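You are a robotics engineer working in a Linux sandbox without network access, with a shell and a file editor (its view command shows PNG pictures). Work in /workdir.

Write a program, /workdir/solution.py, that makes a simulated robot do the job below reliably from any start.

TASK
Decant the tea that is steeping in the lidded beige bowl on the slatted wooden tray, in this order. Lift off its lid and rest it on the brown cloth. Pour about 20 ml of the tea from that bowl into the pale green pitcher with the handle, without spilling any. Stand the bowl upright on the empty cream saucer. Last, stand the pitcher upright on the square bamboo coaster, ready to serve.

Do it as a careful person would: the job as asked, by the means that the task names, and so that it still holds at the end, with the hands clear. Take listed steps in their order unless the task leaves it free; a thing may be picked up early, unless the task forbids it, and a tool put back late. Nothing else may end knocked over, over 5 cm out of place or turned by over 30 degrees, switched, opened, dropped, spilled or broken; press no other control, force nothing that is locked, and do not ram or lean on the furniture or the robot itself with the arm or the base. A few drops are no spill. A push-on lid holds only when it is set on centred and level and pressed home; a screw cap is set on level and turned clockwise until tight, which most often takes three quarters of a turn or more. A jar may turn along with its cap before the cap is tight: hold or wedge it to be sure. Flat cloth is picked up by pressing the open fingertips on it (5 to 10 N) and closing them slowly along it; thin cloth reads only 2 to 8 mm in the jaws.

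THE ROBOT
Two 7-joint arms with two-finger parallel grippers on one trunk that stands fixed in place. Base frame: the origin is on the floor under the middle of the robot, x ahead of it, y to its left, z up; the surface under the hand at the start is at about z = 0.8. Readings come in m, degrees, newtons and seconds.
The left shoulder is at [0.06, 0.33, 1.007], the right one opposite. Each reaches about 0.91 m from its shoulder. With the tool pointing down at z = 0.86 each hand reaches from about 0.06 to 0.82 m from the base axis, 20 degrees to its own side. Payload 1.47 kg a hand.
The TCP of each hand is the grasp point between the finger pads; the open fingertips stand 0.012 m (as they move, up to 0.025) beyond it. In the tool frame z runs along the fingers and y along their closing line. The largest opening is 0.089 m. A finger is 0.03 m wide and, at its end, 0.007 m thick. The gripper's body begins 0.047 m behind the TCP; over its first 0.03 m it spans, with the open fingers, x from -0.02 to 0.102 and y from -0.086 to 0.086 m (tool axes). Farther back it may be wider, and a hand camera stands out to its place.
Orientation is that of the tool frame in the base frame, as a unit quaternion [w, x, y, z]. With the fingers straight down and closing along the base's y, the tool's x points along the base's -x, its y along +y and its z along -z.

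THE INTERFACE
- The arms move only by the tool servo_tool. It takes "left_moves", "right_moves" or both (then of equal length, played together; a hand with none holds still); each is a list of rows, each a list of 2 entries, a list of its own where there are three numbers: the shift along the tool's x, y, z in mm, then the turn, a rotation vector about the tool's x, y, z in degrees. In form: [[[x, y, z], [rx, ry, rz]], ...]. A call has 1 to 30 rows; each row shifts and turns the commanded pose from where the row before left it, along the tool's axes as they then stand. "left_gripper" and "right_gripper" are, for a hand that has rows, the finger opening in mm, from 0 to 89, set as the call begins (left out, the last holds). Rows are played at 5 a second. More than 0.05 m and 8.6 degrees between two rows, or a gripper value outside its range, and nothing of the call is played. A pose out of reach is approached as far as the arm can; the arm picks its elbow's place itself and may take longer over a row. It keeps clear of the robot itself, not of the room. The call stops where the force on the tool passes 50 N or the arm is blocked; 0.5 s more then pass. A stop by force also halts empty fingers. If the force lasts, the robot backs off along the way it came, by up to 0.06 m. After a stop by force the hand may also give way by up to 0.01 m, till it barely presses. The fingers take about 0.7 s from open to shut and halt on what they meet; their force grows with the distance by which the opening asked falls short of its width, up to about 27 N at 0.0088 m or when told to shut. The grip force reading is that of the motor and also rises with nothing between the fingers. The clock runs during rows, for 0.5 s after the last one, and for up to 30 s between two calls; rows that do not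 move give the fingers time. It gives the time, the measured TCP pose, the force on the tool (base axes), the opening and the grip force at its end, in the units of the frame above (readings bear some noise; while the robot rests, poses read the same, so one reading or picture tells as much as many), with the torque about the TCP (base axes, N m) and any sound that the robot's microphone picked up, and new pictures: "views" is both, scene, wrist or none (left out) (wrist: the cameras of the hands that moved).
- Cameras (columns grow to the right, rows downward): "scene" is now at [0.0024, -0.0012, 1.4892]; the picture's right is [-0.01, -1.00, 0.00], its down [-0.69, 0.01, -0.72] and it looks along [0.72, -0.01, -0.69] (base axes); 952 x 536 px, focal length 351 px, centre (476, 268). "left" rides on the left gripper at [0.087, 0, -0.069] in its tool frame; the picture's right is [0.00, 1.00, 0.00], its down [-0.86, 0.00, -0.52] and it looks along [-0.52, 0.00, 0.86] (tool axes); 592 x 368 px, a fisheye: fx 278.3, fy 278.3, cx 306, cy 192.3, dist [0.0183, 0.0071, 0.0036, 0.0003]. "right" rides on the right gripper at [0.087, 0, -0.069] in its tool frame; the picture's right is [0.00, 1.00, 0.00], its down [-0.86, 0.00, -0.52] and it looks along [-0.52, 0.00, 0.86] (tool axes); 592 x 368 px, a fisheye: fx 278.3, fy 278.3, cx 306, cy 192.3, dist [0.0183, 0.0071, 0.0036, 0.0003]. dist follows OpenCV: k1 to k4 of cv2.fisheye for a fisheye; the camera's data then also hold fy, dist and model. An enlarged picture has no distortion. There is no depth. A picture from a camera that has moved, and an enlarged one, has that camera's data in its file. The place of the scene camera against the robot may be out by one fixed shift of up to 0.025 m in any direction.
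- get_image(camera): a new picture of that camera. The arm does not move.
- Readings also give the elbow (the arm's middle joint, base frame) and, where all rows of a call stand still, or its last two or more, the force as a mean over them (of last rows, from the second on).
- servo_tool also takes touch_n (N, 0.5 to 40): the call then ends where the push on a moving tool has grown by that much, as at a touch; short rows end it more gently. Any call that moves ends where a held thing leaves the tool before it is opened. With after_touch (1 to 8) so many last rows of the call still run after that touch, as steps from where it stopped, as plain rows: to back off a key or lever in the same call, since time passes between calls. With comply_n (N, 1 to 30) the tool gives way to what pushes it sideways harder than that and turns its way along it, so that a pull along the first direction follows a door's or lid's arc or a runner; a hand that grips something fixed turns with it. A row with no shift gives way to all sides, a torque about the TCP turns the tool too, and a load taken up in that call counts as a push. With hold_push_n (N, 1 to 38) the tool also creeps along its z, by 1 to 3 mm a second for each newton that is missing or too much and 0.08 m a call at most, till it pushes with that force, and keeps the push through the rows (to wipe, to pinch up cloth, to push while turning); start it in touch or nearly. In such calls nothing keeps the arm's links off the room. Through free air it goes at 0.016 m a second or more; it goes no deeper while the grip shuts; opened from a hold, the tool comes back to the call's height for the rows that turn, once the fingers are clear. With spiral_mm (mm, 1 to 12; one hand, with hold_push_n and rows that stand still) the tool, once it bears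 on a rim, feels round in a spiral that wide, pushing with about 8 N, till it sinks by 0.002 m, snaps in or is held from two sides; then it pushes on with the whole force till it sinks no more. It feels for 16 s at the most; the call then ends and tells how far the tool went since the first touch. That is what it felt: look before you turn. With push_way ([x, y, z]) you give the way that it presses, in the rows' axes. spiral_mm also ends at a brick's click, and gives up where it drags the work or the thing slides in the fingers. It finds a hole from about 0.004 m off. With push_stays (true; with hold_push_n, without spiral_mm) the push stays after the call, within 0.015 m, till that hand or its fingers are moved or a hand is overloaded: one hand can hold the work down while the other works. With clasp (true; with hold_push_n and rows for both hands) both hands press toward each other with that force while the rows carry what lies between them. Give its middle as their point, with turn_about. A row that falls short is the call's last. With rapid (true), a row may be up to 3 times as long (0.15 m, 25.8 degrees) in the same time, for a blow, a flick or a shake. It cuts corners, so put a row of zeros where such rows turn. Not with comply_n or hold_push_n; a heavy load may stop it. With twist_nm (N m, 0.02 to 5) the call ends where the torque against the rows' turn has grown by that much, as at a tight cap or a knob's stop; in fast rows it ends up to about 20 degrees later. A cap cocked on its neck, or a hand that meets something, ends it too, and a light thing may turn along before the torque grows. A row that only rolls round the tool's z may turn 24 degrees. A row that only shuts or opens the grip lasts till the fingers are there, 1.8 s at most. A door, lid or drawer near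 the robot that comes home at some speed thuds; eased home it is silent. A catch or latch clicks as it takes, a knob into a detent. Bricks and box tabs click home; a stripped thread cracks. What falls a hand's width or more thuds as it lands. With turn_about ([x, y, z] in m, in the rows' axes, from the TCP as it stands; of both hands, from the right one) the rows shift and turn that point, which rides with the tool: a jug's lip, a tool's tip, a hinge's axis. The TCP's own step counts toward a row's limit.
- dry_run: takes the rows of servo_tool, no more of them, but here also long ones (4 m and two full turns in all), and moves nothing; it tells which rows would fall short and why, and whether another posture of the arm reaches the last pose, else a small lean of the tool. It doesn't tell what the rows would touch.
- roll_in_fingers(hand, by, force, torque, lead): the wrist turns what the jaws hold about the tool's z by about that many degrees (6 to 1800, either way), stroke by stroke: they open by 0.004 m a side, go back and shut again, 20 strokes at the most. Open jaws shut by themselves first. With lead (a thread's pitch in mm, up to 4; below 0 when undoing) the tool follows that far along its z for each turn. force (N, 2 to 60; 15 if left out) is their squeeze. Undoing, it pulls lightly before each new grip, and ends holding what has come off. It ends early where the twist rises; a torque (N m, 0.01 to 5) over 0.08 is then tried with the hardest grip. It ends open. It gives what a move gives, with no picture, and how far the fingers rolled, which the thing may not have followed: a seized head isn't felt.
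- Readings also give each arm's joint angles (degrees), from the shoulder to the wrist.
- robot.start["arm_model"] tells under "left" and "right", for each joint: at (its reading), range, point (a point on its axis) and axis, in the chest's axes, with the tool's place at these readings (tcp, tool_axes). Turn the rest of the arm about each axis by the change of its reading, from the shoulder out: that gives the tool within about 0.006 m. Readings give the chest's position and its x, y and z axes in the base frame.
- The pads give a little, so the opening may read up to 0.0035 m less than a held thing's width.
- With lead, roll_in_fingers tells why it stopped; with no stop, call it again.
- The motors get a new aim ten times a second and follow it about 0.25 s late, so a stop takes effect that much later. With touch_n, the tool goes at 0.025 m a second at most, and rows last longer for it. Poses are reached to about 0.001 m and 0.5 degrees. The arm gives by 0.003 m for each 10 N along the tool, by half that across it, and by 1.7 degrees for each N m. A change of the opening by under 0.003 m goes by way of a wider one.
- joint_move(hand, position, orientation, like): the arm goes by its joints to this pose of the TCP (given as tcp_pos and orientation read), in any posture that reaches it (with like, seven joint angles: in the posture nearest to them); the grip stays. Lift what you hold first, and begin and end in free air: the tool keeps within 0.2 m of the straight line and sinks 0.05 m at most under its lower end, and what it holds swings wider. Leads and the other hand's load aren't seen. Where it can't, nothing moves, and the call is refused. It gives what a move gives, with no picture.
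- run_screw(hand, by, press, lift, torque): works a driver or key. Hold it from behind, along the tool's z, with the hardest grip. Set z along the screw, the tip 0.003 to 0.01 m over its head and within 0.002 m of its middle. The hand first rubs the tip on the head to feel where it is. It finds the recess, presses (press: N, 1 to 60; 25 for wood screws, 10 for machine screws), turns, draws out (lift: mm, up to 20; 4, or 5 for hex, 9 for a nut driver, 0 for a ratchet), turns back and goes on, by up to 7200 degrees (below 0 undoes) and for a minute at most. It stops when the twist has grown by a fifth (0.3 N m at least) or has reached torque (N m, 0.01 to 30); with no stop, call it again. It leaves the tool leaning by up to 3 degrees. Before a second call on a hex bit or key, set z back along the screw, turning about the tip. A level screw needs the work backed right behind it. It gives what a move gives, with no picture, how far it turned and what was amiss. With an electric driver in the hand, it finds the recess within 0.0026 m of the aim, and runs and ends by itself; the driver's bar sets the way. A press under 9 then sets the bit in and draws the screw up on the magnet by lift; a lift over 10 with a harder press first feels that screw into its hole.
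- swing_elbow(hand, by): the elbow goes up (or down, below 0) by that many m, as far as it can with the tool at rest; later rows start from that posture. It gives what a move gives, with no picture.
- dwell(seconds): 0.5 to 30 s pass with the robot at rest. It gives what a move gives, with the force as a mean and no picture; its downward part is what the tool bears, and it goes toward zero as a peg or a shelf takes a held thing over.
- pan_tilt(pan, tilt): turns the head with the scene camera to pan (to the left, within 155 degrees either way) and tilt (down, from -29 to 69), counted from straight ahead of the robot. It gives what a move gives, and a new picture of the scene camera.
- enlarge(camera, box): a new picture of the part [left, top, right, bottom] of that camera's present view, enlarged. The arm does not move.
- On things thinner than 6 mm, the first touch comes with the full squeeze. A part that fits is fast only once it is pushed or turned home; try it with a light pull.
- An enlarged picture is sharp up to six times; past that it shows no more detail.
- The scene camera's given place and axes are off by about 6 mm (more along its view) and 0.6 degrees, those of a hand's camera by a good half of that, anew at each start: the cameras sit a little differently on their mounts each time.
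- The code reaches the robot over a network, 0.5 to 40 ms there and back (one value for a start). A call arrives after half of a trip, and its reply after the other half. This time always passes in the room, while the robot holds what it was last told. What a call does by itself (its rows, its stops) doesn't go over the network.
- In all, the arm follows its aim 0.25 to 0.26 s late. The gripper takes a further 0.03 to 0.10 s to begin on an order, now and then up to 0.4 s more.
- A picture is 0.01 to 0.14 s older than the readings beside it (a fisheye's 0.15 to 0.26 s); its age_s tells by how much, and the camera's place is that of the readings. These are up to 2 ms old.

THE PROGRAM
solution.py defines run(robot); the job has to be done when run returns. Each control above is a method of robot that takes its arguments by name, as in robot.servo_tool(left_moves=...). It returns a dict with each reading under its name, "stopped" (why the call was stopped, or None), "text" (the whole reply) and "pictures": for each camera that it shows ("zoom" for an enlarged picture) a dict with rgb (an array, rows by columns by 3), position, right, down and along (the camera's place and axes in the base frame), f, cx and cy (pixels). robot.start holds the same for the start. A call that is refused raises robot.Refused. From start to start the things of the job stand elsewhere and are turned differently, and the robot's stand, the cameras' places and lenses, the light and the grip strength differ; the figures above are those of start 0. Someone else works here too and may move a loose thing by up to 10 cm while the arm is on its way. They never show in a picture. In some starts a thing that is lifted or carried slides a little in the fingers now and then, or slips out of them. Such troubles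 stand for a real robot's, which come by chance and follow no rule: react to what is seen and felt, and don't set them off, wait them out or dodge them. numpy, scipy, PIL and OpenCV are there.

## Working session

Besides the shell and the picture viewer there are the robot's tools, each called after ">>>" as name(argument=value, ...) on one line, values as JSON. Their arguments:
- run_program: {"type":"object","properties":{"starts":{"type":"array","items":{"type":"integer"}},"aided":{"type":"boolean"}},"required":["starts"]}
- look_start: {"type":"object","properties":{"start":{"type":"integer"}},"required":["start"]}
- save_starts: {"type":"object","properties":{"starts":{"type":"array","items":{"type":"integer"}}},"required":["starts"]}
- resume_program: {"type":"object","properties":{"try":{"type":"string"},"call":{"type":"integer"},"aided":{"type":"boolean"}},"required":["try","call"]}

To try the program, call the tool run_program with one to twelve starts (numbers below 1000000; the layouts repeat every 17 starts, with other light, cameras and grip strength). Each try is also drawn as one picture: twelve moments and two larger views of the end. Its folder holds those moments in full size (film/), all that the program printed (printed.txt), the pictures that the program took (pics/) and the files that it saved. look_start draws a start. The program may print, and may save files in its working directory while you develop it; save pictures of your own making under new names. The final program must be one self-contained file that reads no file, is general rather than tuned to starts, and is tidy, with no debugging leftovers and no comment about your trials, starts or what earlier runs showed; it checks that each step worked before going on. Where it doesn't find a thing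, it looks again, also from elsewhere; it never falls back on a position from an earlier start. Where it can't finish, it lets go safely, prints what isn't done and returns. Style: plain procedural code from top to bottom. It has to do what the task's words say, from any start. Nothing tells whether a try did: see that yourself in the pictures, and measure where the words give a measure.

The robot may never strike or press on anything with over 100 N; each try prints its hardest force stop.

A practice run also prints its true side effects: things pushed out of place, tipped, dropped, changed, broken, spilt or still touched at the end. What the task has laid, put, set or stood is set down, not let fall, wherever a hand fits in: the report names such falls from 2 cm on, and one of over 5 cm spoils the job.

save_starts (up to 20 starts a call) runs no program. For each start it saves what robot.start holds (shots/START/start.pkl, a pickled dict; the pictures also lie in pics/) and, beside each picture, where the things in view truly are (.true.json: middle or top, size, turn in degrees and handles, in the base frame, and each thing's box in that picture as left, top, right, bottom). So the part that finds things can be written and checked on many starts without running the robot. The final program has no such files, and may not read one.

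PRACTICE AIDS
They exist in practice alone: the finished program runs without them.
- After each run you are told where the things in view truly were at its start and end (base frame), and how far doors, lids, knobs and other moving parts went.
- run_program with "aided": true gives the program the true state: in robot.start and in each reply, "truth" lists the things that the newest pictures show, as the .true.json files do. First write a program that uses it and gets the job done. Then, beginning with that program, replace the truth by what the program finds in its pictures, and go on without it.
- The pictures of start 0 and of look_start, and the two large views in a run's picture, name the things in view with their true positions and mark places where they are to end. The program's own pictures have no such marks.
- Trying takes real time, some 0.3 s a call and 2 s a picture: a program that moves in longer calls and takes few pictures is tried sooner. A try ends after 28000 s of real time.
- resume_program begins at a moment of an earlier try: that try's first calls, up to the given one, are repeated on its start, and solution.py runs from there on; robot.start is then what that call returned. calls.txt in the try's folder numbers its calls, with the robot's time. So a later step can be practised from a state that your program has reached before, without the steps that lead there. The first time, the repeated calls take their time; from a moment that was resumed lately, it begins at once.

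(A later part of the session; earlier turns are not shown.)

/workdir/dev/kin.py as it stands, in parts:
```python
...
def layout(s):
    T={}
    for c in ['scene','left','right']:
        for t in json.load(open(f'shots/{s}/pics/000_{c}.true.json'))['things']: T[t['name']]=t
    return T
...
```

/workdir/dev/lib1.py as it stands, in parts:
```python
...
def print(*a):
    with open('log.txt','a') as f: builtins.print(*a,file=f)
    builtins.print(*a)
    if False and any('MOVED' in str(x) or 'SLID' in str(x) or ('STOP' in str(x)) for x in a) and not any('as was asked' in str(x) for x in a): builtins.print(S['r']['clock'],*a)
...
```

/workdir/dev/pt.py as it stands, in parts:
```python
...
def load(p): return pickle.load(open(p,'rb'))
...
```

```bash
cd /workdir && cat dev/iksim.py dev/kin.py dev/t1.py dev/t3.py dev/clear.py dev/mont.py; ls runs/010_start23 runs/012_start0 runs/013_start0
```

```text
import sys; sys.path.insert(0,'dev')
from kin import *
np.set_printoptions(precision=0,suppress=True,linewidth=200)
def jac(h,q):
    p,R,_=fk(h,q); J=np.zeros((6,7))
    for i in range(7):
        d=q.copy(); d[i]+=0.01; a,b,_=fk(h,d); J[:,i]=np.r_[a-p,Rot.from_matrix(b@R.T).as_rotvec()]/0.01
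    return p,R,J
def follow(h,q,p1,R1,n=40,W=np.ones(7),show=False):
    q=np.array(q,float); p0,R0,_=fk(h,q); rv=Rot.from_matrix(R0.T@R1).as_rotvec()
    for k in np.linspace(0,1,n+1)[1:]:
        p=p0+k*(p1-p0); R=R0@Rot.from_rotvec(k*rv).as_matrix()
        for it in range(2):
            a,b,J=jac(h,q); e=np.r_[p-a,Rot.from_matrix(R@b.T).as_rotvec()]
            q=q+W*(np.linalg.pinv(J*W)@e)
        if show: print(q)
    return q
if __name__=='__main__':
    q=[1.3,-41.6,-9.9,130.5,-0.6,46.1,-8.4]
    print(follow('right',q,np.array([0.672,-0.268,0.972]),tool(89,25),20,show=True))
    print('009')
    q=np.array([11,12,3,116,-1,18,1.])
    for p,R,t in [([0.543,0.257,0.98],tool(50.6,55),[40,37,14,79,-15,31,9]),([0.55,-0.05,1.05],tool(40,55),[12,-5,15,123,18,29,-25]),([0.641,-0.224,1.024],tool(55,50),[2,6,0,110,45,47,-81]),([0.664,-0.274,0.968],tool(84,22),[-17,35,1,87,66,86,-123]),([0.672,-0.191,0.959],tool(84,22),[-11,34,5,91,68,77,-122]),([0.42,-0.396,0.97],tool(68.6,19),[-34,0,-12,136,59,92,-141]),([0.444,-0.336,0.932],tool(68.6,51),[-24,-14,4,143,47,60,-117])]:
        print(follow('right',q,np.array(p),R),t); q=np.array(t,float)
import numpy as np,pickle,json
from scipy.spatial.transform import Rotation as Rot
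from scipy.optimize import least_squares
M=pickle.load(open('shots/0/start.pkl','rb'))['arm_model']; CH=np.array([0,0,1.0068])
def tool(yaw,pitch):
    a,p=np.radians(yaw),np.radians(pitch)
    z=np.array([np.cos(a)*np.cos(p),np.sin(a)*np.cos(p),-np.sin(p)])
    x=np.array([np.cos(a)*np.sin(p),np.sin(a)*np.sin(p),np.cos(p)])
    return np.column_stack([x,np.cross(z,x),z])
def fk(h,q):
    m=M[h]; R=np.eye(3); t=np.zeros(3); pts=[]
    for i in range(7):
        a=np.array(m['axis'][i]); a/=np.linalg.norm(a); p=np.array(m['point'][i])
        pts.append(R@p+t+CH)
        Ri=Rot.from_rotvec(a*np.radians(q[i]-m['at'][i])).as_matrix()
        t=t+R@(p-Ri@p); R=R@Ri
    return R@np.array(m['tcp'])+t+CH,R@np.array(m['tool_axes']).T,pts
def ik(h,p,R,q0,j3=-10):
    rg=np.array(M[h]['range'])
    def res(q):
        a,b,_=fk(h,q); return np.r_[(a-p)*1000,Rot.from_matrix(b@R.T).as_rotvec()*200,(q[2]-j3)*0.01,(q-q0)*0.001]
    s=least_squares(res,np.clip(q0,rg[:,0]+.1,rg[:,1]-.1),bounds=(rg[:,0],rg[:,1])); return s.x,np.linalg.norm(s.fun[:6])
def layout(s):
    T={}
    for c in ['scene','left','right']:
        for t in json.load(open(f'shots/{s}/pics/000_{c}.true.json'))['things']: T[t['name']]=t
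    return T
SH={'left':np.array([.06,.33]),'right':np.array([.06,-.33])}
def bearing(h,p): d=np.array(p[:2])-SH[h]; return np.degrees(np.arctan2(d[1],d[0])),np.linalg.norm(d)
if __name__=='__main__':
    np.set_printoptions(precision=0,suppress=True,linewidth=200)
    q0=np.array([5,38,-18,86,78,90,-125.])
    print(fk('right',[3.7, 45.7, -16.1, 85.9, 80.0, 88.4, -131.9])[0])
    for P in [(0.258,0.004),(0.267,-0.052),(0.356,0.202),(0.458,-0.267),(0.423,-0.274),(0.3,-0.3),(0.3,-0.2),(0.3,0.3),(0.444,-0.098)]:
        b,d=bearing('right',P); print(P,round(b),round(d,2))
        for off in (30,50,70,90):
            hd=b+off; u=tool(hd,0)[:,2]
            qa,ea=ik('right',np.r_[P,0.96]-0.10*u,tool(hd,20),q0); qb,eb=ik('right',np.r_[P,0.925]-0.055*u,tool(hd,70),qa)
            print('   ',off,qa,round(ea,1),qb,round(eb,1),np.round(fk('right',qa)[2][4]*1000))
    for P in [(0.806,-0.203),(0.78,-0.053),(0.756,-0.153),(0.724,-0.227)]:
        for hd in (50,60,70,88):
            qa,ea=ik('right',np.r_[P,0.886]-0.014*tool(hd,0)[:,2],tool(hd,20),q0); print(P,hd,qa,round(ea,1),np.round(fk('right',qa)[2][4]*1000))
    for P in [(0.235,-0.218),(0.273,-0.329),(0.421,-0.574),(0.356,0.202)]:
        qa,ea=ik('right',np.r_[P,0.87],tool(90,90),np.array([20,0,0,100,0,90,-60.])); print(P,qa,round(ea,1))
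import sys; sys.path.insert(0,'dev')
from geo import *
from scipy.spatial.transform import Rotation as Rot
d='runs/004_start0/'
pics=[load(d+n+'.pkl') for n in ['lid0','tea0','tea1','tea3']]+[load('runs/003_start0/side1.pkl'),load('runs/002_start0/w_bowl.pkl')]
def toolR(p):
    if 'read' in p:
        q=p['read']['right_orientation']; return Rot.from_quat([q[1],q[2],q[3],q[0]]).as_matrix()
    return np.diag([-1.,1,-1])
def corr(p,x):
    R=toolR(p); D=R@Rot.from_rotvec(x[3:6]).as_matrix()@R.T
    return dict(p,position=p['position']+R@x[:3],right=D@p['right'],down=D@p['down'],along=D@p['along'])
x=np.array([0,0,0,0,0,0,0.674,-0.177,0.905,0.046])
for w in (20,12,6,4,3):
    E=[edges(corr(p,x),x[6:9],x[9],w)[0] for p in pics]
    def res(x):
        o=[(np.linalg.norm(onz(corr(p,x),e,x[8])[:,:2]-x[6:8],axis=1)-x[9])*1000 for p,e in zip(pics,E)]
        return np.concatenate(o+[x[:3]/0.003,x[3:6]/0.005])
    s=least_squares(res,x,loss='cauchy',f_scale=0.3,x_scale=0.001); x=s.x; print(w,np.round(x*1000,2),np.median(abs(s.fun)))
np.save('dev/cal0.npy',x)
y=np.array([0.873,0.029])
for w in (25,12,6,4):
    E=[edges(corr(p,x),[x[6],x[7],y[0]],y[1],w)[0] for p in pics[1:4]]
    def res(y): return np.concatenate([(np.linalg.norm(onz(corr(p,x),e,y[0])[:,:2]-x[6:8],axis=1)-y[1])*1000 for p,e in zip(pics[1:4],E)])
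    s=least_squares(res,y,loss='cauchy',f_scale=0.2,x_scale=0.001); y=s.x; print(w,np.round(y*1000,2),np.median(abs(s.fun)))
ims=[draw(corr(p,x),[(x[6:9],x[9]),([x[6],x[7],y[0]],y[1])]) for p in pics]
cv2.imwrite('dev/m.png',np.vstack([np.hstack(ims[:3]),np.hstack(ims[3:])])[:,:,::-1])
import sys,glob; sys.path.insert(0,'dev')
from geo import *
from scipy.spatial.transform import Rotation as Rot
def toolpose(p):
    q=p['read']['right_orientation']; return np.array(p['read']['right_tcp_pos']),Rot.from_quat([q[1],q[2],q[3],q[0]]).as_matrix()
def ring(c,n,r,a):
    u=np.cross(n,[0,1,0.]); u/=np.linalg.norm(u); v=np.cross(n,u)
    return c+r*(np.cos(a)[:,None]*u+np.sin(a)[:,None]*v)
def fit(pic,make,x,ws,n=120):
    a=np.linspace(0,2*np.pi,n,endpoint=False)
    im=gaussian_filter(pic['rgb'].astype(float),(1,1,0))
    for w in ws:
        p=project(pic,make(x,a)); t=project(pic,make(x,a+.01))-p; t/=np.linalg.norm(t,axis=1,keepdims=True); nn=np.stack([t[:,1],-t[:,0]],1)
        s=np.arange(-w,w+.01,.25); q=p[:,None]+s[None,:,None]*nn[:,None]
        v=np.stack([map_coordinates(im[...,k],[q[...,1]-.5,q[...,0]-.5],order=1,mode='nearest') for k in range(3)],-1)
        g=np.linalg.norm(v[:,4:]-v[:,:-4],axis=-1); e=q[np.arange(n),g.argmax(1)+2]
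        so=least_squares(lambda x:((project(pic,make(x,a))-e)*nn).sum(1),x,loss='cauchy',f_scale=0.7,x_scale=0.001); x=so.x
    return x,np.median(abs(so.fun)),project(pic,make(x,a)),e
out=[]
for f,V,h0 in [('012_start0/*bowlheldz',35,32),('012_start0/*nearz',35,32),('015_start0/*pouredz',21,37),('012_start0/*pouredz',17,39),('014_start0/*pouredz',11,42),('009_start5/*pouredz','?',40),('010_start23/*bowlheldz','?',32),('010_start23/*pouredz','?',38),('012_start0/*bowlheld',35,32),('015_start0/*poured',21,37),('012_start0/*poured',17,39),('014_start0/*poured',11,42),('009_start5/*bowlheld','?',32)]:
    pic=load(glob.glob('runs/'+f+'.pkl')[0]); p,R=toolpose(pic); k=1 if f[-1]=='z' else .5
    c0=p+R@([0.030,0,0.002] if 'start0' in f else [0.028,0,0.009] if 'pouredz' not in f or '23' not in f else [0.037,0,0.013])
    nv=lambda x:np.array([x[3]*20,x[4]*20,1])/np.linalg.norm([x[3]*20,x[4]*20,1])
    x,m,P,e=fit(pic,lambda x,a:ring(x[:3],nv(x),0.046,a),np.r_[c0,0,0],np.array([30,14,6,4])*k)
    n=nv(x)
    y,m2,P2,e2=fit(pic,lambda y,a:ring(x[:3]-y[0]*n+[y[2],y[3],0],np.array([0,0,1.]),y[1],a) if 0 else ring(x[:3]-y[0]*n,np.array([0,0,1.]),y[1],a),np.array([h0/1000,0.030-(h0-32)*0.0004]),np.array([14,8,5,4])*k)
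    print(f,V,'rim',np.round(R.T@(x[:3]-p)*1000,1),'tilt',np.round(np.degrees(np.arcsin(n[:2])),1),round(m,2),'tea depth,r',np.round(y*1000,2),round(m2,2))
    im=pic['rgb'].copy()
    for q in np.r_[P,P2]: cv2.circle(im,(int(q[0]),int(q[1])),1,(0,255,255),-1)
    if k==1: out.append(cv2.resize(im,(450,450)))
cv2.imwrite('dev/m.png',np.vstack([np.hstack(out[:4]),np.hstack(out[4:8])])[:,:,::-1])
import numpy as np
def pad(p,along,h,tip,lat):
    c,s=np.cos(np.radians(p)),np.sin(np.radians(p))
    X,Z,Y=np.meshgrid(np.linspace(-15,15,31),np.linspace(-25,tip,38),[lat,lat+7])
    return along+Z*c+X*s, Y, h-Z*s+X*c
for p,along,h in [(22,-14.5,34),(26,-14,28),(25,-12,28),(25,-12,27),(27,-13,27),(24,-11,28)]:
    out=[]
    for hd in (62,66,70,74,78,84):
        u=np.array([np.cos(np.radians(hd)),np.sin(np.radians(hd))]); v=np.array([-u[1],u[0]])
        m=[99,99]
        for tip,lat in ((12,44.5),(17,36)):
            a,y,z=pad(p,along,h,tip,lat)
            for k,(o,r,top,sg) in enumerate([((-39,65),37.5,33,1),((82,23),51.5,14,-1)]):
                d=np.hypot(a-np.dot(o,u),sg*y-np.dot(o,v))-r
                m[k]=min(m[k],np.hypot(np.maximum(d,0),np.maximum(z-top,0)).min())
        out.append('%d: %.0f/%.0f'%(hd,*m))
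    c,s=np.cos(np.radians(p)),np.sin(np.radians(p))
    print(p,along,h,'h0 %.1f tip %.1f low %.1f block %.1f'%(h+15/c+along*s/c,along+17*c+15*s,h-17*s-15*c,h-64*c+92*s-3.5),out)
import sys
from PIL import Image
out,cols,w=sys.argv[1],int(sys.argv[2]),int(sys.argv[3])
ims=[Image.open(p).convert('RGB') for p in sys.argv[4:]]
ims=[m.resize((w,int(m.height*w/m.width)),Image.LANCZOS) for m in ims]
h=max(m.height for m in ims)
W=Image.new('RGB',(w*cols,h*((len(ims)+cols-1)//cols)))
for i,m in enumerate(ims): W.paste(m,(i%cols*w,i//cols*h))
W.save(out)
runs/010_start23:
01_scene.pkl
02_park_right.pkl
03_park_left.pkl
04_cal0.pkl
05_cal1.pkl
06_cal2.pkl
07_overlid.pkl
08_atlid.pkl
09_lidheld.pkl
10_overcloth.pkl
11_atcloth.pkl
12_liddone.pkl
13_overbowl.pkl
14_beforebowl.pkl
15_atbowl.pkl
16_bowlheld.pkl
17_bowlheldz.pkl
18_nearpit.pkl
19_ready.pkl
20_pour0.pkl
21_pour.pkl
22_poured.pkl
23_pouredz.pkl
24_nearsaucer.pkl
25_atsaucer.pkl
26_atsaucer_s.pkl
27_bowldone.pkl
28_bowlcheck.pkl
29_overpit.pkl
30_overpitz.pkl
31_beforepit.pkl
32_atpit.pkl
33_pitheld.pkl
34_nearcoaster.pkl
35_overcoaster.pkl
36_pitdone.pkl
37_end.pkl
calls.txt
film
film.png
log.txt
pics
printed.txt
solution.py

runs/012_start0:
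01_s.pkl
02_beforebowl.pkl
03_atbowl.pkl
04_bowlheld.pkl
05_bowlheldz.pkl
06_near.pkl
07_nearz.pkl
08_ready.pkl
09_pour.pkl
10_poured.pkl
11_pouredz.pkl
12_nearsaucer.pkl
13_atsaucer_s.pkl
14_down_z.pkl
15_open_z.pkl
16_bowldone.pkl
calls.txt
film
film.png
log.txt
pics
printed.txt
solution.py

runs/013_start0:
01_ready.pkl
02_pour.pkl
03_poured.pkl
04_pouredz.pkl
calls.txt
film
film.png
log.txt
pics
printed.txt
solution.py
```

View /workdir/start0/pics/000_scene.png

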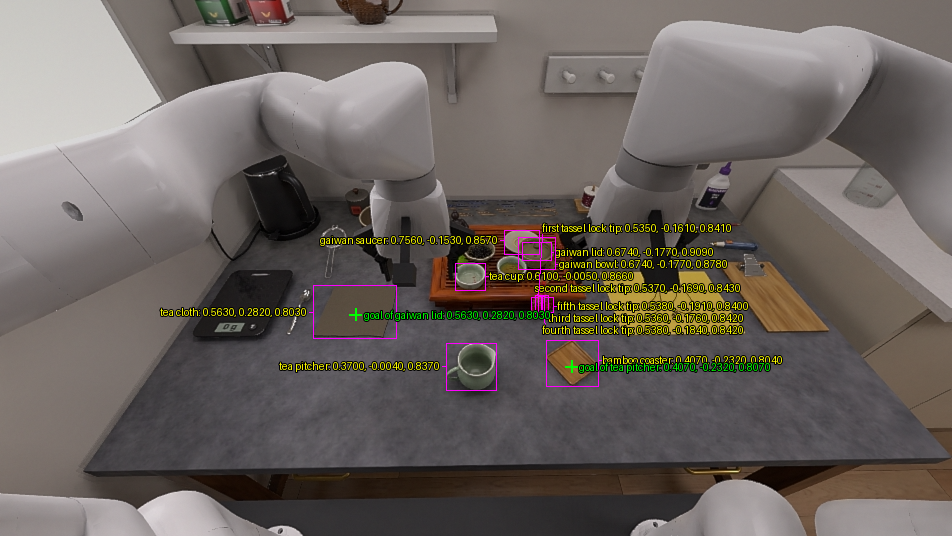

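```bash
cd /workdir && cat > dev/pk.py <<'E'
import sys,pickle,cv2,numpy as np,os
cols,w=int(sys.argv[1]),int(sys.argv[2]); ims=[]
for f in sys.argv[3:]:
    im=pickle.load(open(f,'rb'))['rgb']; im=cv2.resize(im,(w,int(w*im.shape[0]/im.shape[1])),interpolation=cv2.INTER_AREA)
    h=int(w*368/592); s=min(1,h/im.shape[0]); im=cv2.resize(im,None,fx=s,fy=s,interpolation=cv2.INTER_AREA); c=np.zeros((h,w,3),np.uint8); c[:im.shape[0],:im.shape[1]]=im[:h,:w]
    cv2.putText(c,os.path.basename(f)[:-4],(4,14),0,0.5,(255,255,0),1); ims.append(c)
while len(ims)%cols: ims.append(ims[0]*0)
cv2.imwrite('/workdir/dev/m.png',np.vstack([np.hstack(ims[i:i+cols]) for i in range(0,len(ims),cols)])[:,:,::-1])
E
python3 dev/pk.py 4 480 runs/010_start23/{04,05,06,07,08,09,10,11,12,13,14,15,16,18,19,24,27,28,29,31,33,34,35,36}_*.pkl; cat > dev/lay.py <<'E'
import sys; sys.path.insert(0,'dev')
from kin import *
for s in range(17):
    T=layout(s); o='%2d'%s
    for n in ['gaiwan bowl','gaiwan saucer','tea cup','tea cloth','tea pitcher','bamboo coaster']:
        t=T.get(n)
        o+=' | %s'%('%.3f %6.3f'%tuple(t['centre'][:2])+(' %4.0f'%t['yaw'] if n in('tea pitcher','bamboo coaster','tea cloth') else '') if t else '-')
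    print(o)
print(list(T))
E
python3 dev/lay.py
```

```text
Traceback (most recent call last):
  File "/workdir/dev/lay.py", line 7, in <module>
    o+=' | %s'%('%.3f %6.3f'%tuple(t['centre'][:2])+(' %4.0f'%t['yaw'] if n in('tea pitcher','bamboo coaster','tea cloth') else '') if t else '-')
                                                              ~^^^^^^^
KeyError: 'yaw'
```

View /workdir/dev/m.png

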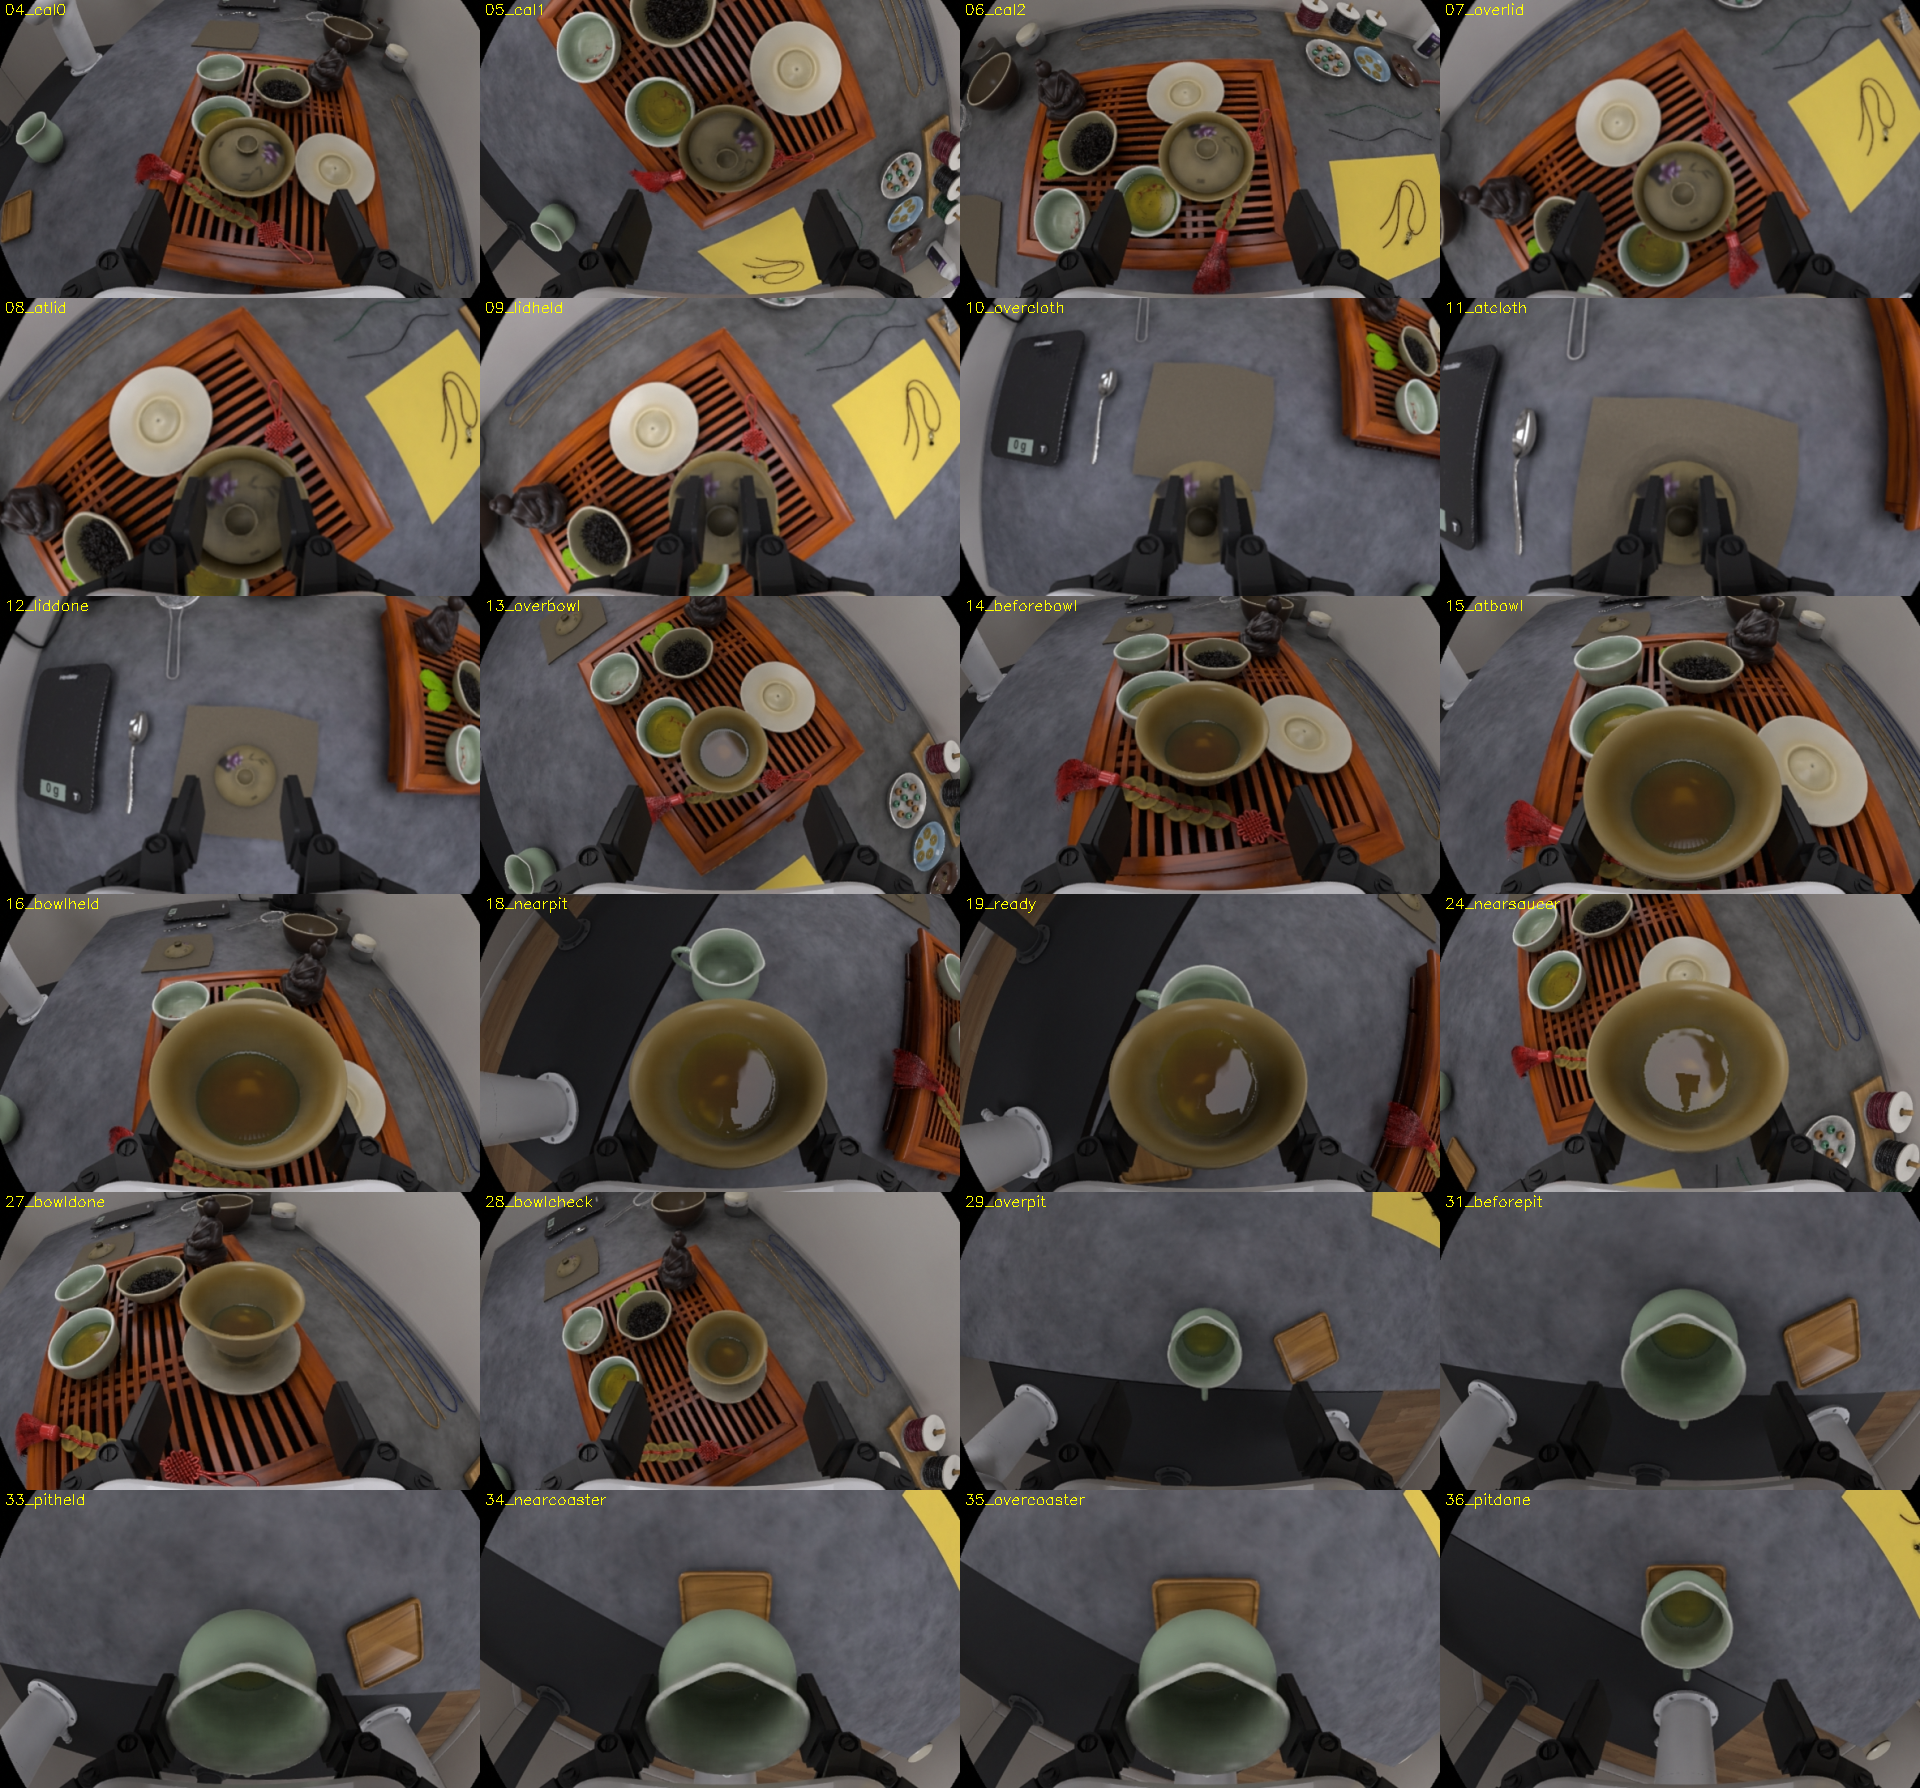

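```bash
cd /workdir && sed -i "s/t\['yaw'\]/t.get('yaw',999)/" dev/lay.py && python3 dev/lay.py; cat runs/010_start23/log.txt | cut -c1-210 | head -120; python3 - <<'E'
import pickle
r=pickle.load(open('/workdir/shots/0/start.pkl','rb'))
print(r.keys()); print(r['arm_model']['right']['range']); print({k:v for k,v in r['pictures']['right'].items() if k!='rgb'})
E
```

```text
 0 | 0.674 -0.177 | 0.756 -0.153 | 0.610 -0.005 | 0.563  0.282  999 | 0.370 -0.004  112 | 0.407 -0.232   33
 1 | 0.674 -0.177 | 0.768 -0.155 | 0.610 -0.005 | 0.563  0.282  999 | 0.406  0.113   78 | 0.235 -0.218    5
 2 | 0.674 -0.177 | 0.756 -0.153 | - | 0.563  0.282  999 | 0.258  0.004  138 | 0.442 -0.126  131
 3 | 0.674 -0.177 | 0.756 -0.153 | 0.610 -0.005 | 0.563  0.282  999 | 0.404  0.030  -91 | 0.469 -0.311   -2
 4 | 0.674 -0.227 | 0.756 -0.203 | 0.610 -0.055 | 0.563  0.232  999 | 0.291  0.133 -107 | 0.426 -0.178   30
 5 | 0.674 -0.177 | 0.756 -0.153 | 0.610 -0.005 | 0.563  0.282  999 | 0.458 -0.267  177 | 0.273 -0.329 -156
 6 | 0.674 -0.076 | 0.780 -0.053 | - | 0.563  0.382  999 | 0.267 -0.052 -176 | 0.272 -0.198  -57
 7 | 0.674 -0.177 | 0.756 -0.153 | 0.610 -0.005 | 0.563  0.282  999 | 0.298  0.060  -86 | 0.341 -0.099 -152
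 8 | 0.724 -0.227 | 0.806 -0.203 | - | 0.613  0.232  999 | 0.340 -0.031  138 | 0.438 -0.292   92
 9 | 0.724 -0.227 | 0.806 -0.203 | - | 0.613  0.232  999 | 0.423 -0.274   88 | 0.421 -0.574 -131
10 | 0.674 -0.227 | 0.756 -0.203 | - | 0.563  0.232  999 | 0.392  0.028  -98 | 0.472 -0.278   43
11 | 0.674 -0.177 | 0.756 -0.153 | - | 0.563  0.282  999 | 0.444 -0.098  175 | 0.326 -0.238   73
12 | 0.674 -0.227 | 0.756 -0.203 | 0.610 -0.055 | 0.563  0.232  999 | 0.315  0.162  -42 | 0.441 -0.324  161
13 | 0.674 -0.127 | 0.756 -0.103 | 0.610  0.045 | 0.563  0.332  999 | 0.332 -0.075   67 | 0.295 -0.279   92
14 | 0.674 -0.227 | 0.756 -0.203 | - | 0.563  0.232  999 | 0.379 -0.041  -88 | 0.337 -0.251  -55
15 | 0.674 -0.177 | 0.756 -0.153 | 0.635 -0.112 | 0.563  0.282  999 | 0.375  0.056    8 | 0.272 -0.112 -155
16 | 0.674 -0.177 | 0.756 -0.153 | - | 0.563  0.282  999 | 0.356  0.202 -109 | 0.298 -0.080   23
['gaiwan lid', 'tea cloth', 'gaiwan bowl', 'tea pitcher', 'gaiwan saucer', 'bamboo coaster', 'yellow paper sheet', 'burgundy satin cord']
3.3 right [1.3, -41.8, -10.1, 130.6, -0.2, 46.1, -8.9] [-0.4 -0.5  0.1] None
6.7 left [-0.6, -42.3, -3.6, 131.4, 0.8, 46.0, -4.4] [0.1 0.5 0.1] None
11.7 cal0 r [ 0.686 -0.167  0.972] err [0.4 0.1 0.5] 0.3 [140, -62, -116, 73, 13, 71, -97] [-0.2, -0.8, 0.2] 0.0888 0.1 
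14.8 cal1 r [ 0.681 -0.067  1.018] err [ 0.1  0.  -0.2] 0.2 [175, -64, -94, 45, -67, 101, -14] [0.7, -0.7, -0.3] 0.0888 0.1 
18.2 cal2 r [ 0.603 -0.074  0.994] err [0.3 0.1 1.3] 0.3 [134, -46, -86, 121, -102, 65, 94] [-0.5, -0.5, 0.3] 0.0888 0.1 
21.1  r [ 0.47 -0.4   1.22] err [0.3 0.5 0.9] 0.3 [79, -75, -34, 124, -70, 87, 38] [-0.7, 0.3, 0.1] 0.0888 0.1 
26.0 overlid l [ 0.666 -0.071  0.996] err [ 0.1 -0.1  0.9] 0.2 [18, 29, 19, 89, -17, 29, 11] [-0.1, -0.1, 0.7] 0.0889 0.0 
29.2 atlid l [ 0.676 -0.078  0.942] err [-0.7 -0.3  0.6] 0.2 [20, 35, 16, 89, -20, 23, 13] [0.0, -0.2, 0.1] 0.0419 0.0 
30.7 shut l [ 0.676 -0.078  0.942] err [ 0.  -0.2  1. ] 0.3 [20, 35, 16, 89, -20, 23, 13] [0.52, 0.05, 0.01] 0.0207 27.7 
      held gaiwan lid [-21.  -0.  27.] 0 -90.0
33.0 lift l [ 0.676 -0.078  0.982] err [-0.4  0.   1.4] 0.3 [19, 32, 18, 86, -18, 28, 11] [0.0, 0.7, 0.0] 0.0207 27.5 
      held gaiwan lid [-21.  -0.  26.] 0 -90.0
      held gaiwan lid [-21.  -0.  26.] 0 -90.0
37.7 overcloth l [0.473 0.373 0.98 ] err [0.  0.1 1.8] 0.3 [-2, -32, -4, 158, -7, 18, 5] [-0.7, -0.4, -0.6] 0.0207 28.2 
      held gaiwan lid [-21.  -0.  26.] 1 -51.0
      held gaiwan lid [-21.  -0.  26.] 1 -51.0
40.7 atcloth l [0.563 0.382 0.862] err [ 0.1 -1.3 -0.1] 0.2 [-2, 6, -6, 148, -11, -9, 9] [-0.1, 0.9, -1.4] 0.0207 28.5 
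      held gaiwan lid [-22.   1.  26.] 1 -51.0
      held gaiwan lid [-22.  -0.  26.] 1 -51.0
42.8 down l [0.563 0.382 0.835] err [ 0.6  0.3 14.4] 0.2 [-1, 8, -7, 148, -11, -11, 9] [0.1, 0.6, 2.1] 0.0207 27.6 
      held gaiwan lid [-21.   0.  26.] 1 -51.0
   STOP stopped in row 8 (left hand): the force on the tool changed by as much as was asked; the commanded pose now li
44.3 open l [0.564 0.382 0.849] err [ 0.  -1.   0.2] 0.0 [0, 8, -8, 148, -10, -11, 9] [-0.07, 0.12, 0.3] 0.0447 0.1 
46.6 up l [0.544 0.38  0.969] err [-1.2 -0.3 -0.2] 0.1 [-18, -15, 13, 147, 11, 12, -8] [0.3, 0.1, 0.5] 0.0447 0.1 
49.2 park l [0.47 0.36 1.22] err [-0.6  1.4  1.1] 0.2 [-14, -42, 5, 131, 14, 47, -15] [-0.2, 0.9, 0.2] 0.0887 0.1 
53.2 overbowl r [ 0.641 -0.124  1.024] err [ 2.1 -1.5  0.3] 0.2 [126, -82, -73, 106, -78, 64, 1] [0.3, -0.5, 0.1] 0.0888 0.0 
55.6 above r [ 0.664 -0.174  0.968] err [ 2.6 -0.3  1.1] 0.4 [123, -103, -77, 96, -49, 59, -57] [0.2, -0.6, -0.6] 0.0888 0.1 
57.5 before r [ 0.667 -0.147  0.906] err [ 3.5 -1.9  1. ] 0.4 [124, -101, -86, 97, -45, 51, -63] [0.2, -0.1, 0.3] 0.0888 0.2 
60.8 atbowl r [ 0.672 -0.091  0.884] err [ 2.8 -1.4  1. ] 0.4 [130, -100, -91, 95, -43, 43, -64] [0.19, 0.46, -0.04] 0.0888 0.0 
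62.1 shut r [ 0.672 -0.091  0.884] err [ 2.7 -1.7  1.3] 0.5 [130, -99, -91, 95, -43, 43, -64] [0.03, -0.05, -0.07] 0.0766 8.0 
      held gaiwan bowl [ 2.  1. 19.] 2 -89.0
63.4 shut r [ 0.672 -0.091  0.884] err [ 2.7 -1.3  0.8] 0.6 [130, -99, -91, 95, -43, 43, -64] [0.12, -0.05, 0.17] 0.0762 25.1 
      held gaiwan bowl [ 3.  1. 19.] 2 -90.0
66.3 lift r [ 0.672 -0.091  0.959] err [ 2.6 -1.4  0.3] 0.6 [131, -93, -86, 95, -40, 46, -59] [-0.1, 0.1, -1.3] 0.0762 24.6 
      held gaiwan bowl [ 2. -0. 19.] 2 -90.0
      held gaiwan bowl [ 2. -0. 19.] 2 -90.0
      held gaiwan bowl [ 2. -0. 19.] 2 -90.0
axis [ 0.93625538  0.00230663 -0.35131259] rim [ 2.81046769e-02 -9.89912982e-05  9.82107732e-03] lip [ 4.42650560e-02 -9.89912982e-05  5.28888250e-02]
70.5 topit r [ 0.336 -0.19   0.97 ] err [0.9 1.9 2.1] 0.4 [81, -98, -83, 145, -24, 71, -71] [-0.6, 0.8, -1.8] 0.0762 24.9 
      held gaiwan bowl [ 2.  0. 19.] 1 -62.0
73.2 nearpit r [ 0.337 -0.194  0.957] err [2.  0.5 0.2] 0.4 [85, -83, -71, 146, -32, 73, -63] [-0.1, -0.1, -1.2] 0.0762 24.9 
      held gaiwan bowl [ 2.  1. 19.] 27 -61.0
      held gaiwan bowl [ 2.  1. 19.] 27 -61.0
75.9 ready r [ 0.308 -0.121  0.933] err [ 2.5 -0.2 -0.9] 0.2 [93, -76, -71, 153, -38, 60, -53] [-0.07, 0.13, -1.12] 0.0754 24.2 
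      held gaiwan bowl [ 3.  1. 19.] 31 -61.0
      held gaiwan bowl [ 3.  1. 19.] 31 -61.0
79.0 pour r [ 0.306 -0.115  0.932] err [2.7 0.  0.1] 0.5 [98, -64, -62, 150, -39, 64, -45] [0.3, -0.6, -1.2] 0.0736 19.3 
      held gaiwan bowl [ 7. -0. 21.] 44 -62.0
   SLID gaiwan bowl [ 3.  1. 19.] [ 7. -0. 21.] 44
      held gaiwan bowl [ 7. -0. 21.] 44 -62.0
83.2 pour r [ 0.305 -0.112  0.934] err [ 2.3  0.3 -0.7] 0.3 [100, -61, -60, 149, -39, 65, -42] [0.02, 0.07, -1.41] 0.0699 13.9 
      held gaiwan bowl [11. -0. 23.] 49 -69.0
   SLID gaiwan bowl [ 7. -0. 21.] [11. -0. 23.] 49
      held gaiwan bowl [11. -0. 23.] 49 -69.0
86.1 back r [ 0.308 -0.121  0.933] err [ 2.9 -0.3  0.2] 0.5 [93, -76, -71, 153, -38, 60, -53] [0.11, -0.11, -1.36] 0.0699 13.8 
      held gaiwan bowl [11. -0. 23.] 28 -69.0
89.4 poured r [ 0.332 -0.181  0.97 ] err [ 1.7  0.5 -0.3] 0.7 [82, -97, -84, 146, -25, 70, -71] [0.1, 0.0, -1.37] 0.0699 13.6 
      held gaiwan bowl [12. -0. 23.] 3 -68.0
      held gaiwan bowl [12. -0. 23.] 3 -68.0
      held gaiwan bowl [12. -0. 23.] 3 -68.0
93.9 tosaucer r [ 0.735 -0.185  0.971] err [ 2.4 -1.   0.5] 0.5 [126, -88, -90, 91, -31, 39, -62] [-0.1, 0.4, -0.4] 0.0699 14.0 
      held gaiwan bowl [12. -1. 23.] 4 -109.0
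96.7 nearsaucer r [ 0.735 -0.186  0.977] err [ 1.6 -0.3  1. ] 0.4 [136, -65, -99, 79, -36, 57, -48] [0.1, -0.3, -1.4] 0.0699 14.0 
      held gaiwan bowl [11.  0. 23.] 26 -109.0
      held gaiwan bowl [11.  0. 23.] 26 -109.0
99.2 oversaucer r [ 0.774 -0.071  0.946] err [ 2.7 -0.7  0.5] 0.5 [145, -89, -93, 78, -34, 32, -61] [-0.9, -0.4, -0.8] 0.0699 13.5 
      held gaiwan bowl [12. -0. 23.] 4 -109.0
101.3 atsaucer r [ 0.774 -0.071  0.901] err [ 2.6 -1.2 -0.2] 0.5 [145, -93, -94, 78, -34, 31, -64] [-0.4, 0.0, -1.9] 0.0699 13.8 
      held gaiwan bowl [12. -0. 23.] 4 -109.0
      held gaiwan bowl [12. -0. 23.] 4 -109.0
      held gaiwan bowl [12. -0. 23.] 4 -109.0
104.6 down r [ 0.774 -0.071  0.878] err [ 2.4 -1.1  3.1] 0.5 [145, -95, -95, 78, -35, 30, -66] [-0.8, 0.1, 0.5] 0.0699 14.0 
      held gaiwan bowl [11. -1. 23.] 4 -109.0
   STOP stopped in row 12 (right hand): the force on the tool changed by as much as was asked; the commanded pose now 
106.1 open r [ 0.776 -0.072  0.882] err [0.1 0.  0.4] 0.2 [145, -95, -95, 78, -35, 30, -66] [0.19, 0.47, 1.46] 0.0887 0.3 
109.0 back r [ 0.755 -0.134  0.906] err [ 1.1  0.4 -1. ] 0.1 [134, -93, -94, 87, -34, 33, -65] [1.1, 0.0, 1.0] 0.0887 0.0 
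   !!! MOVED gaiwan bowl [0.784, -0.048, 0.883] [0.782, -0.045, 0.882] -108.0 -101.0 0
{'name': 'gaiwan bowl', 'centre': [0.782, -0.045, 0.882], 'size': [0.092, 0.092, 0.057], 'yaw': -101.0, 'tilt': 0, 'foot_top_z': [0.854, 0.911]} {'name': 'gaiwan saucer', 'centre': [0.78, -0.051, 0.857], 'size'
110.9 up r [ 0.748 -0.152  1.013] err [0.2 0.7 0.3] 0.1 [131, -84, -88, 87, -31, 39, -58] [-0.4, -0.6, 1.1] 0.0887 0.1 
112.8 bowlcheck r [ 0.736 -0.127  1.028] err [ 0.6 -0.3 -0.6] 0.2 [133, -65, -96, 92, -35, 34, -37] [0.1, 0.2, -0.8] 0.0887 0.0 
117.1 overpit r [ 0.3   -0.05   0.994] err [-1.1 -2.5  0.1] 0.3 [85, -30, -27, 139, -24, 64, 66] [-0.5, -0.6, 0.9] 0.0887 0.0 
119.5 beforepit r [ 0.28  -0.051  0.904] err [-0.4 -2.2  0.5] 0.2 [88, -22, -35, 146, -15, 54, 60] [-0.5, 0.3, 0.0] 0.0887 0.1 
122.0 atpit r [ 0.28  -0.051  0.86 ] err [-0.3 -1.1  0.8] 0.2 [88, -16, -37, 149, -13, 44, 58] [-0.4, 0.8, -0.1] 0.0887 0.0 
123.5 shut r [ 0.28  -0.051  0.86 ] err [-0.4 -0.9  1.5] 0.2 [88, -16, -37, 149, -13, 44, 58] [-0.6, 0.11, 1.2] 0.0753 27.8 
      held tea pitcher [-14.  -0.  25.] 0 -176.0
125.8 lift r [ 0.28  -0.051  0.9  ] err [-0.1 -0.   1.3] 0.2 [89, -21, -36, 146, -15, 53, 60] [0.7, -0.4, -1.0] 0.0753 28.4 
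      held tea pitcher [-13.  -0.  24.] 0 -176.0
      held tea pitcher [-13.  -0.  24.] 0 -176.0
128.6 nearcoaster r [ 0.272 -0.198  0.93 ] err [ 1.1 -1.6  0.7] 0.4 [75, -56, -37, 158, -31, 74, 29] [0.3, 0.4, -1.5] 0.0753 27.8 
      held tea pitcher [-13.  -0.  24.] 0 -148.0
      held tea pitcher [-13.  -0.  24.] 0 -148.0
129.7 overcoaster r [ 0.272 -0.198  0.9  ] err [-0.2 -1.9  0.8] 0.4 [73, -54, -40, 162, -34, 69, 29] [-0.2, 1.3, -1.1] 0.0753 28.2 
      held tea pitcher [-13.   0.  24.] 0 -148.0
      held tea pitcher [-13.   0.  24.] 0 -148.0
131.4 atcoaster r [ 0.272 -0.198  0.878] err [-0.1 -1.3  1.9] 0.2 [73, -52, -43, 164, -36, 65, 30] [-0.1, -0.6, -1.3] 0.0753 27.6 
      held tea pitcher [-13.  -0.  24.] 0 -148.0
133.8 down r [ 0.272 -0.198  0.855] err [ 0.7 -0.8 10.3] 0.3 [73, -50, -44, 165, -38, 61, 30] [-0.7, 0.2, 0.4] 0.0753 27.8 
      held tea pitcher [-13.   0.  24.] 0 -148.0
   STOP stopped in row 9 (right hand): the force on the tool changed by as much as was asked; the commanded pose now l
135.3 open r [ 0.273 -0.199  0.865] err [0.1 0.  0. ] 0.0 [73, -50, -44, 165, -38, 61, 30] [-0.19, -0.09, -0.01] 0.0889 0.1 
138.0 up r [ 0.273 -0.199  0.965] err [ 0.1 -0.6  0.8] 0.5 [75, -57, -34, 153, -28, 80, 28] [0.4, 0.0, 0.1] 0.0889 0.0 
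141.7 park r [ 0.47 -0.4   1.22] err [ 1.5  0.1 -0.1] 0.5 [60, -62, -36, 126, -55, 69, 30] [0.2, 0.5, 0.5] 0.0889 0.0 
{'name': 'gaiwan lid', 'centre': [0.561, 0.381, 0.816], 'size': [0.074, 0.074, 0.023], 'yaw': -48.0, 'tilt': 0, 'foot_top_z': [0.805, 0.828], 'handles': [[0.561, 0.381, 0.824]]}
{'name': 'tea cloth', 'centre': [0.563, 0.382, 0.803], 'corners': [[0.642, 0.463, 0.803], [0.485, 0.471, 0.804], [0.479, 0.304, 0.803], [0.637, 0.296, 0.803]], 'top_z': 0.806}
{'name': 'gaiwan bowl', 'centre': [0.782, -0.045, 0.882], 'size': [0.092, 0.092, 0.057], 'yaw': -101.0, 'tilt': 0, 'foot_top_z': [0.854, 0.911]}
{'name': 'tea pitcher', 'centre': [0.262, -0.206, 0.841], 'size': [0.109, 0.08, 0.074], 'yaw': -148.0, 'tilt': 0, 'foot_top_z': [0.804, 0.878]}
{'name': 'gaiwan saucer', 'centre': [0.78, -0.051, 0.857], 'size': [0.103, 0.103, 0.014], 'yaw': 2.0, 'tilt': 0, 'foot_top_z': [0.85, 0.864]}
{'name': 'bamboo coaster', 'centre': [0.272, -0.198, 0.804], 'size': [0.085, 0.085, 0.008], 'yaw': -58.0, 'tilt': 0, 'foot_top_z': [0.8, 0.808]}
dict_keys(['stopped', 'text', 'clock', 'left_tcp_pos', 'left_orientation', 'left_force', 'left_ft_torque', 'left_width', 'left_gripper_force', 'left_joint angles', 'left_elbow', 'right_tcp_pos', 'right_orientation', 'right_force', 'right_ft_torque', 'right_width', 'right_gripper_force', 'right_joint angles', 'right_elbow', 'chest position', 'chest axes', 'head pan, tilt', 'pictures', 'arm_model'])
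[[-175.0, 175.0], [-116.0, 118.0], [-175.0, 175.0], [-3.0, 181.0], [-175.0, 175.0], [-95.0, 178.0], [-175.0, 175.0]]
{'position': array([ 0.2474, -0.2037,  1.2357]), 'right': array([ 1.3e-03,  1.0e+00, -6.0e-04]), 'down': array([ 0.8558, -0.0009,  0.5172]), 'along': array([ 0.5172, -0.0013, -0.8558]), 'f': 278.3, 'cx': 306.0, 'cy': 192.3, 'fy': 278.3, 'dist': array([0.0183, 0.0071, 0.0036, 0.0003]), 'model': 'fisheye', 'age_s': 0.214}
```

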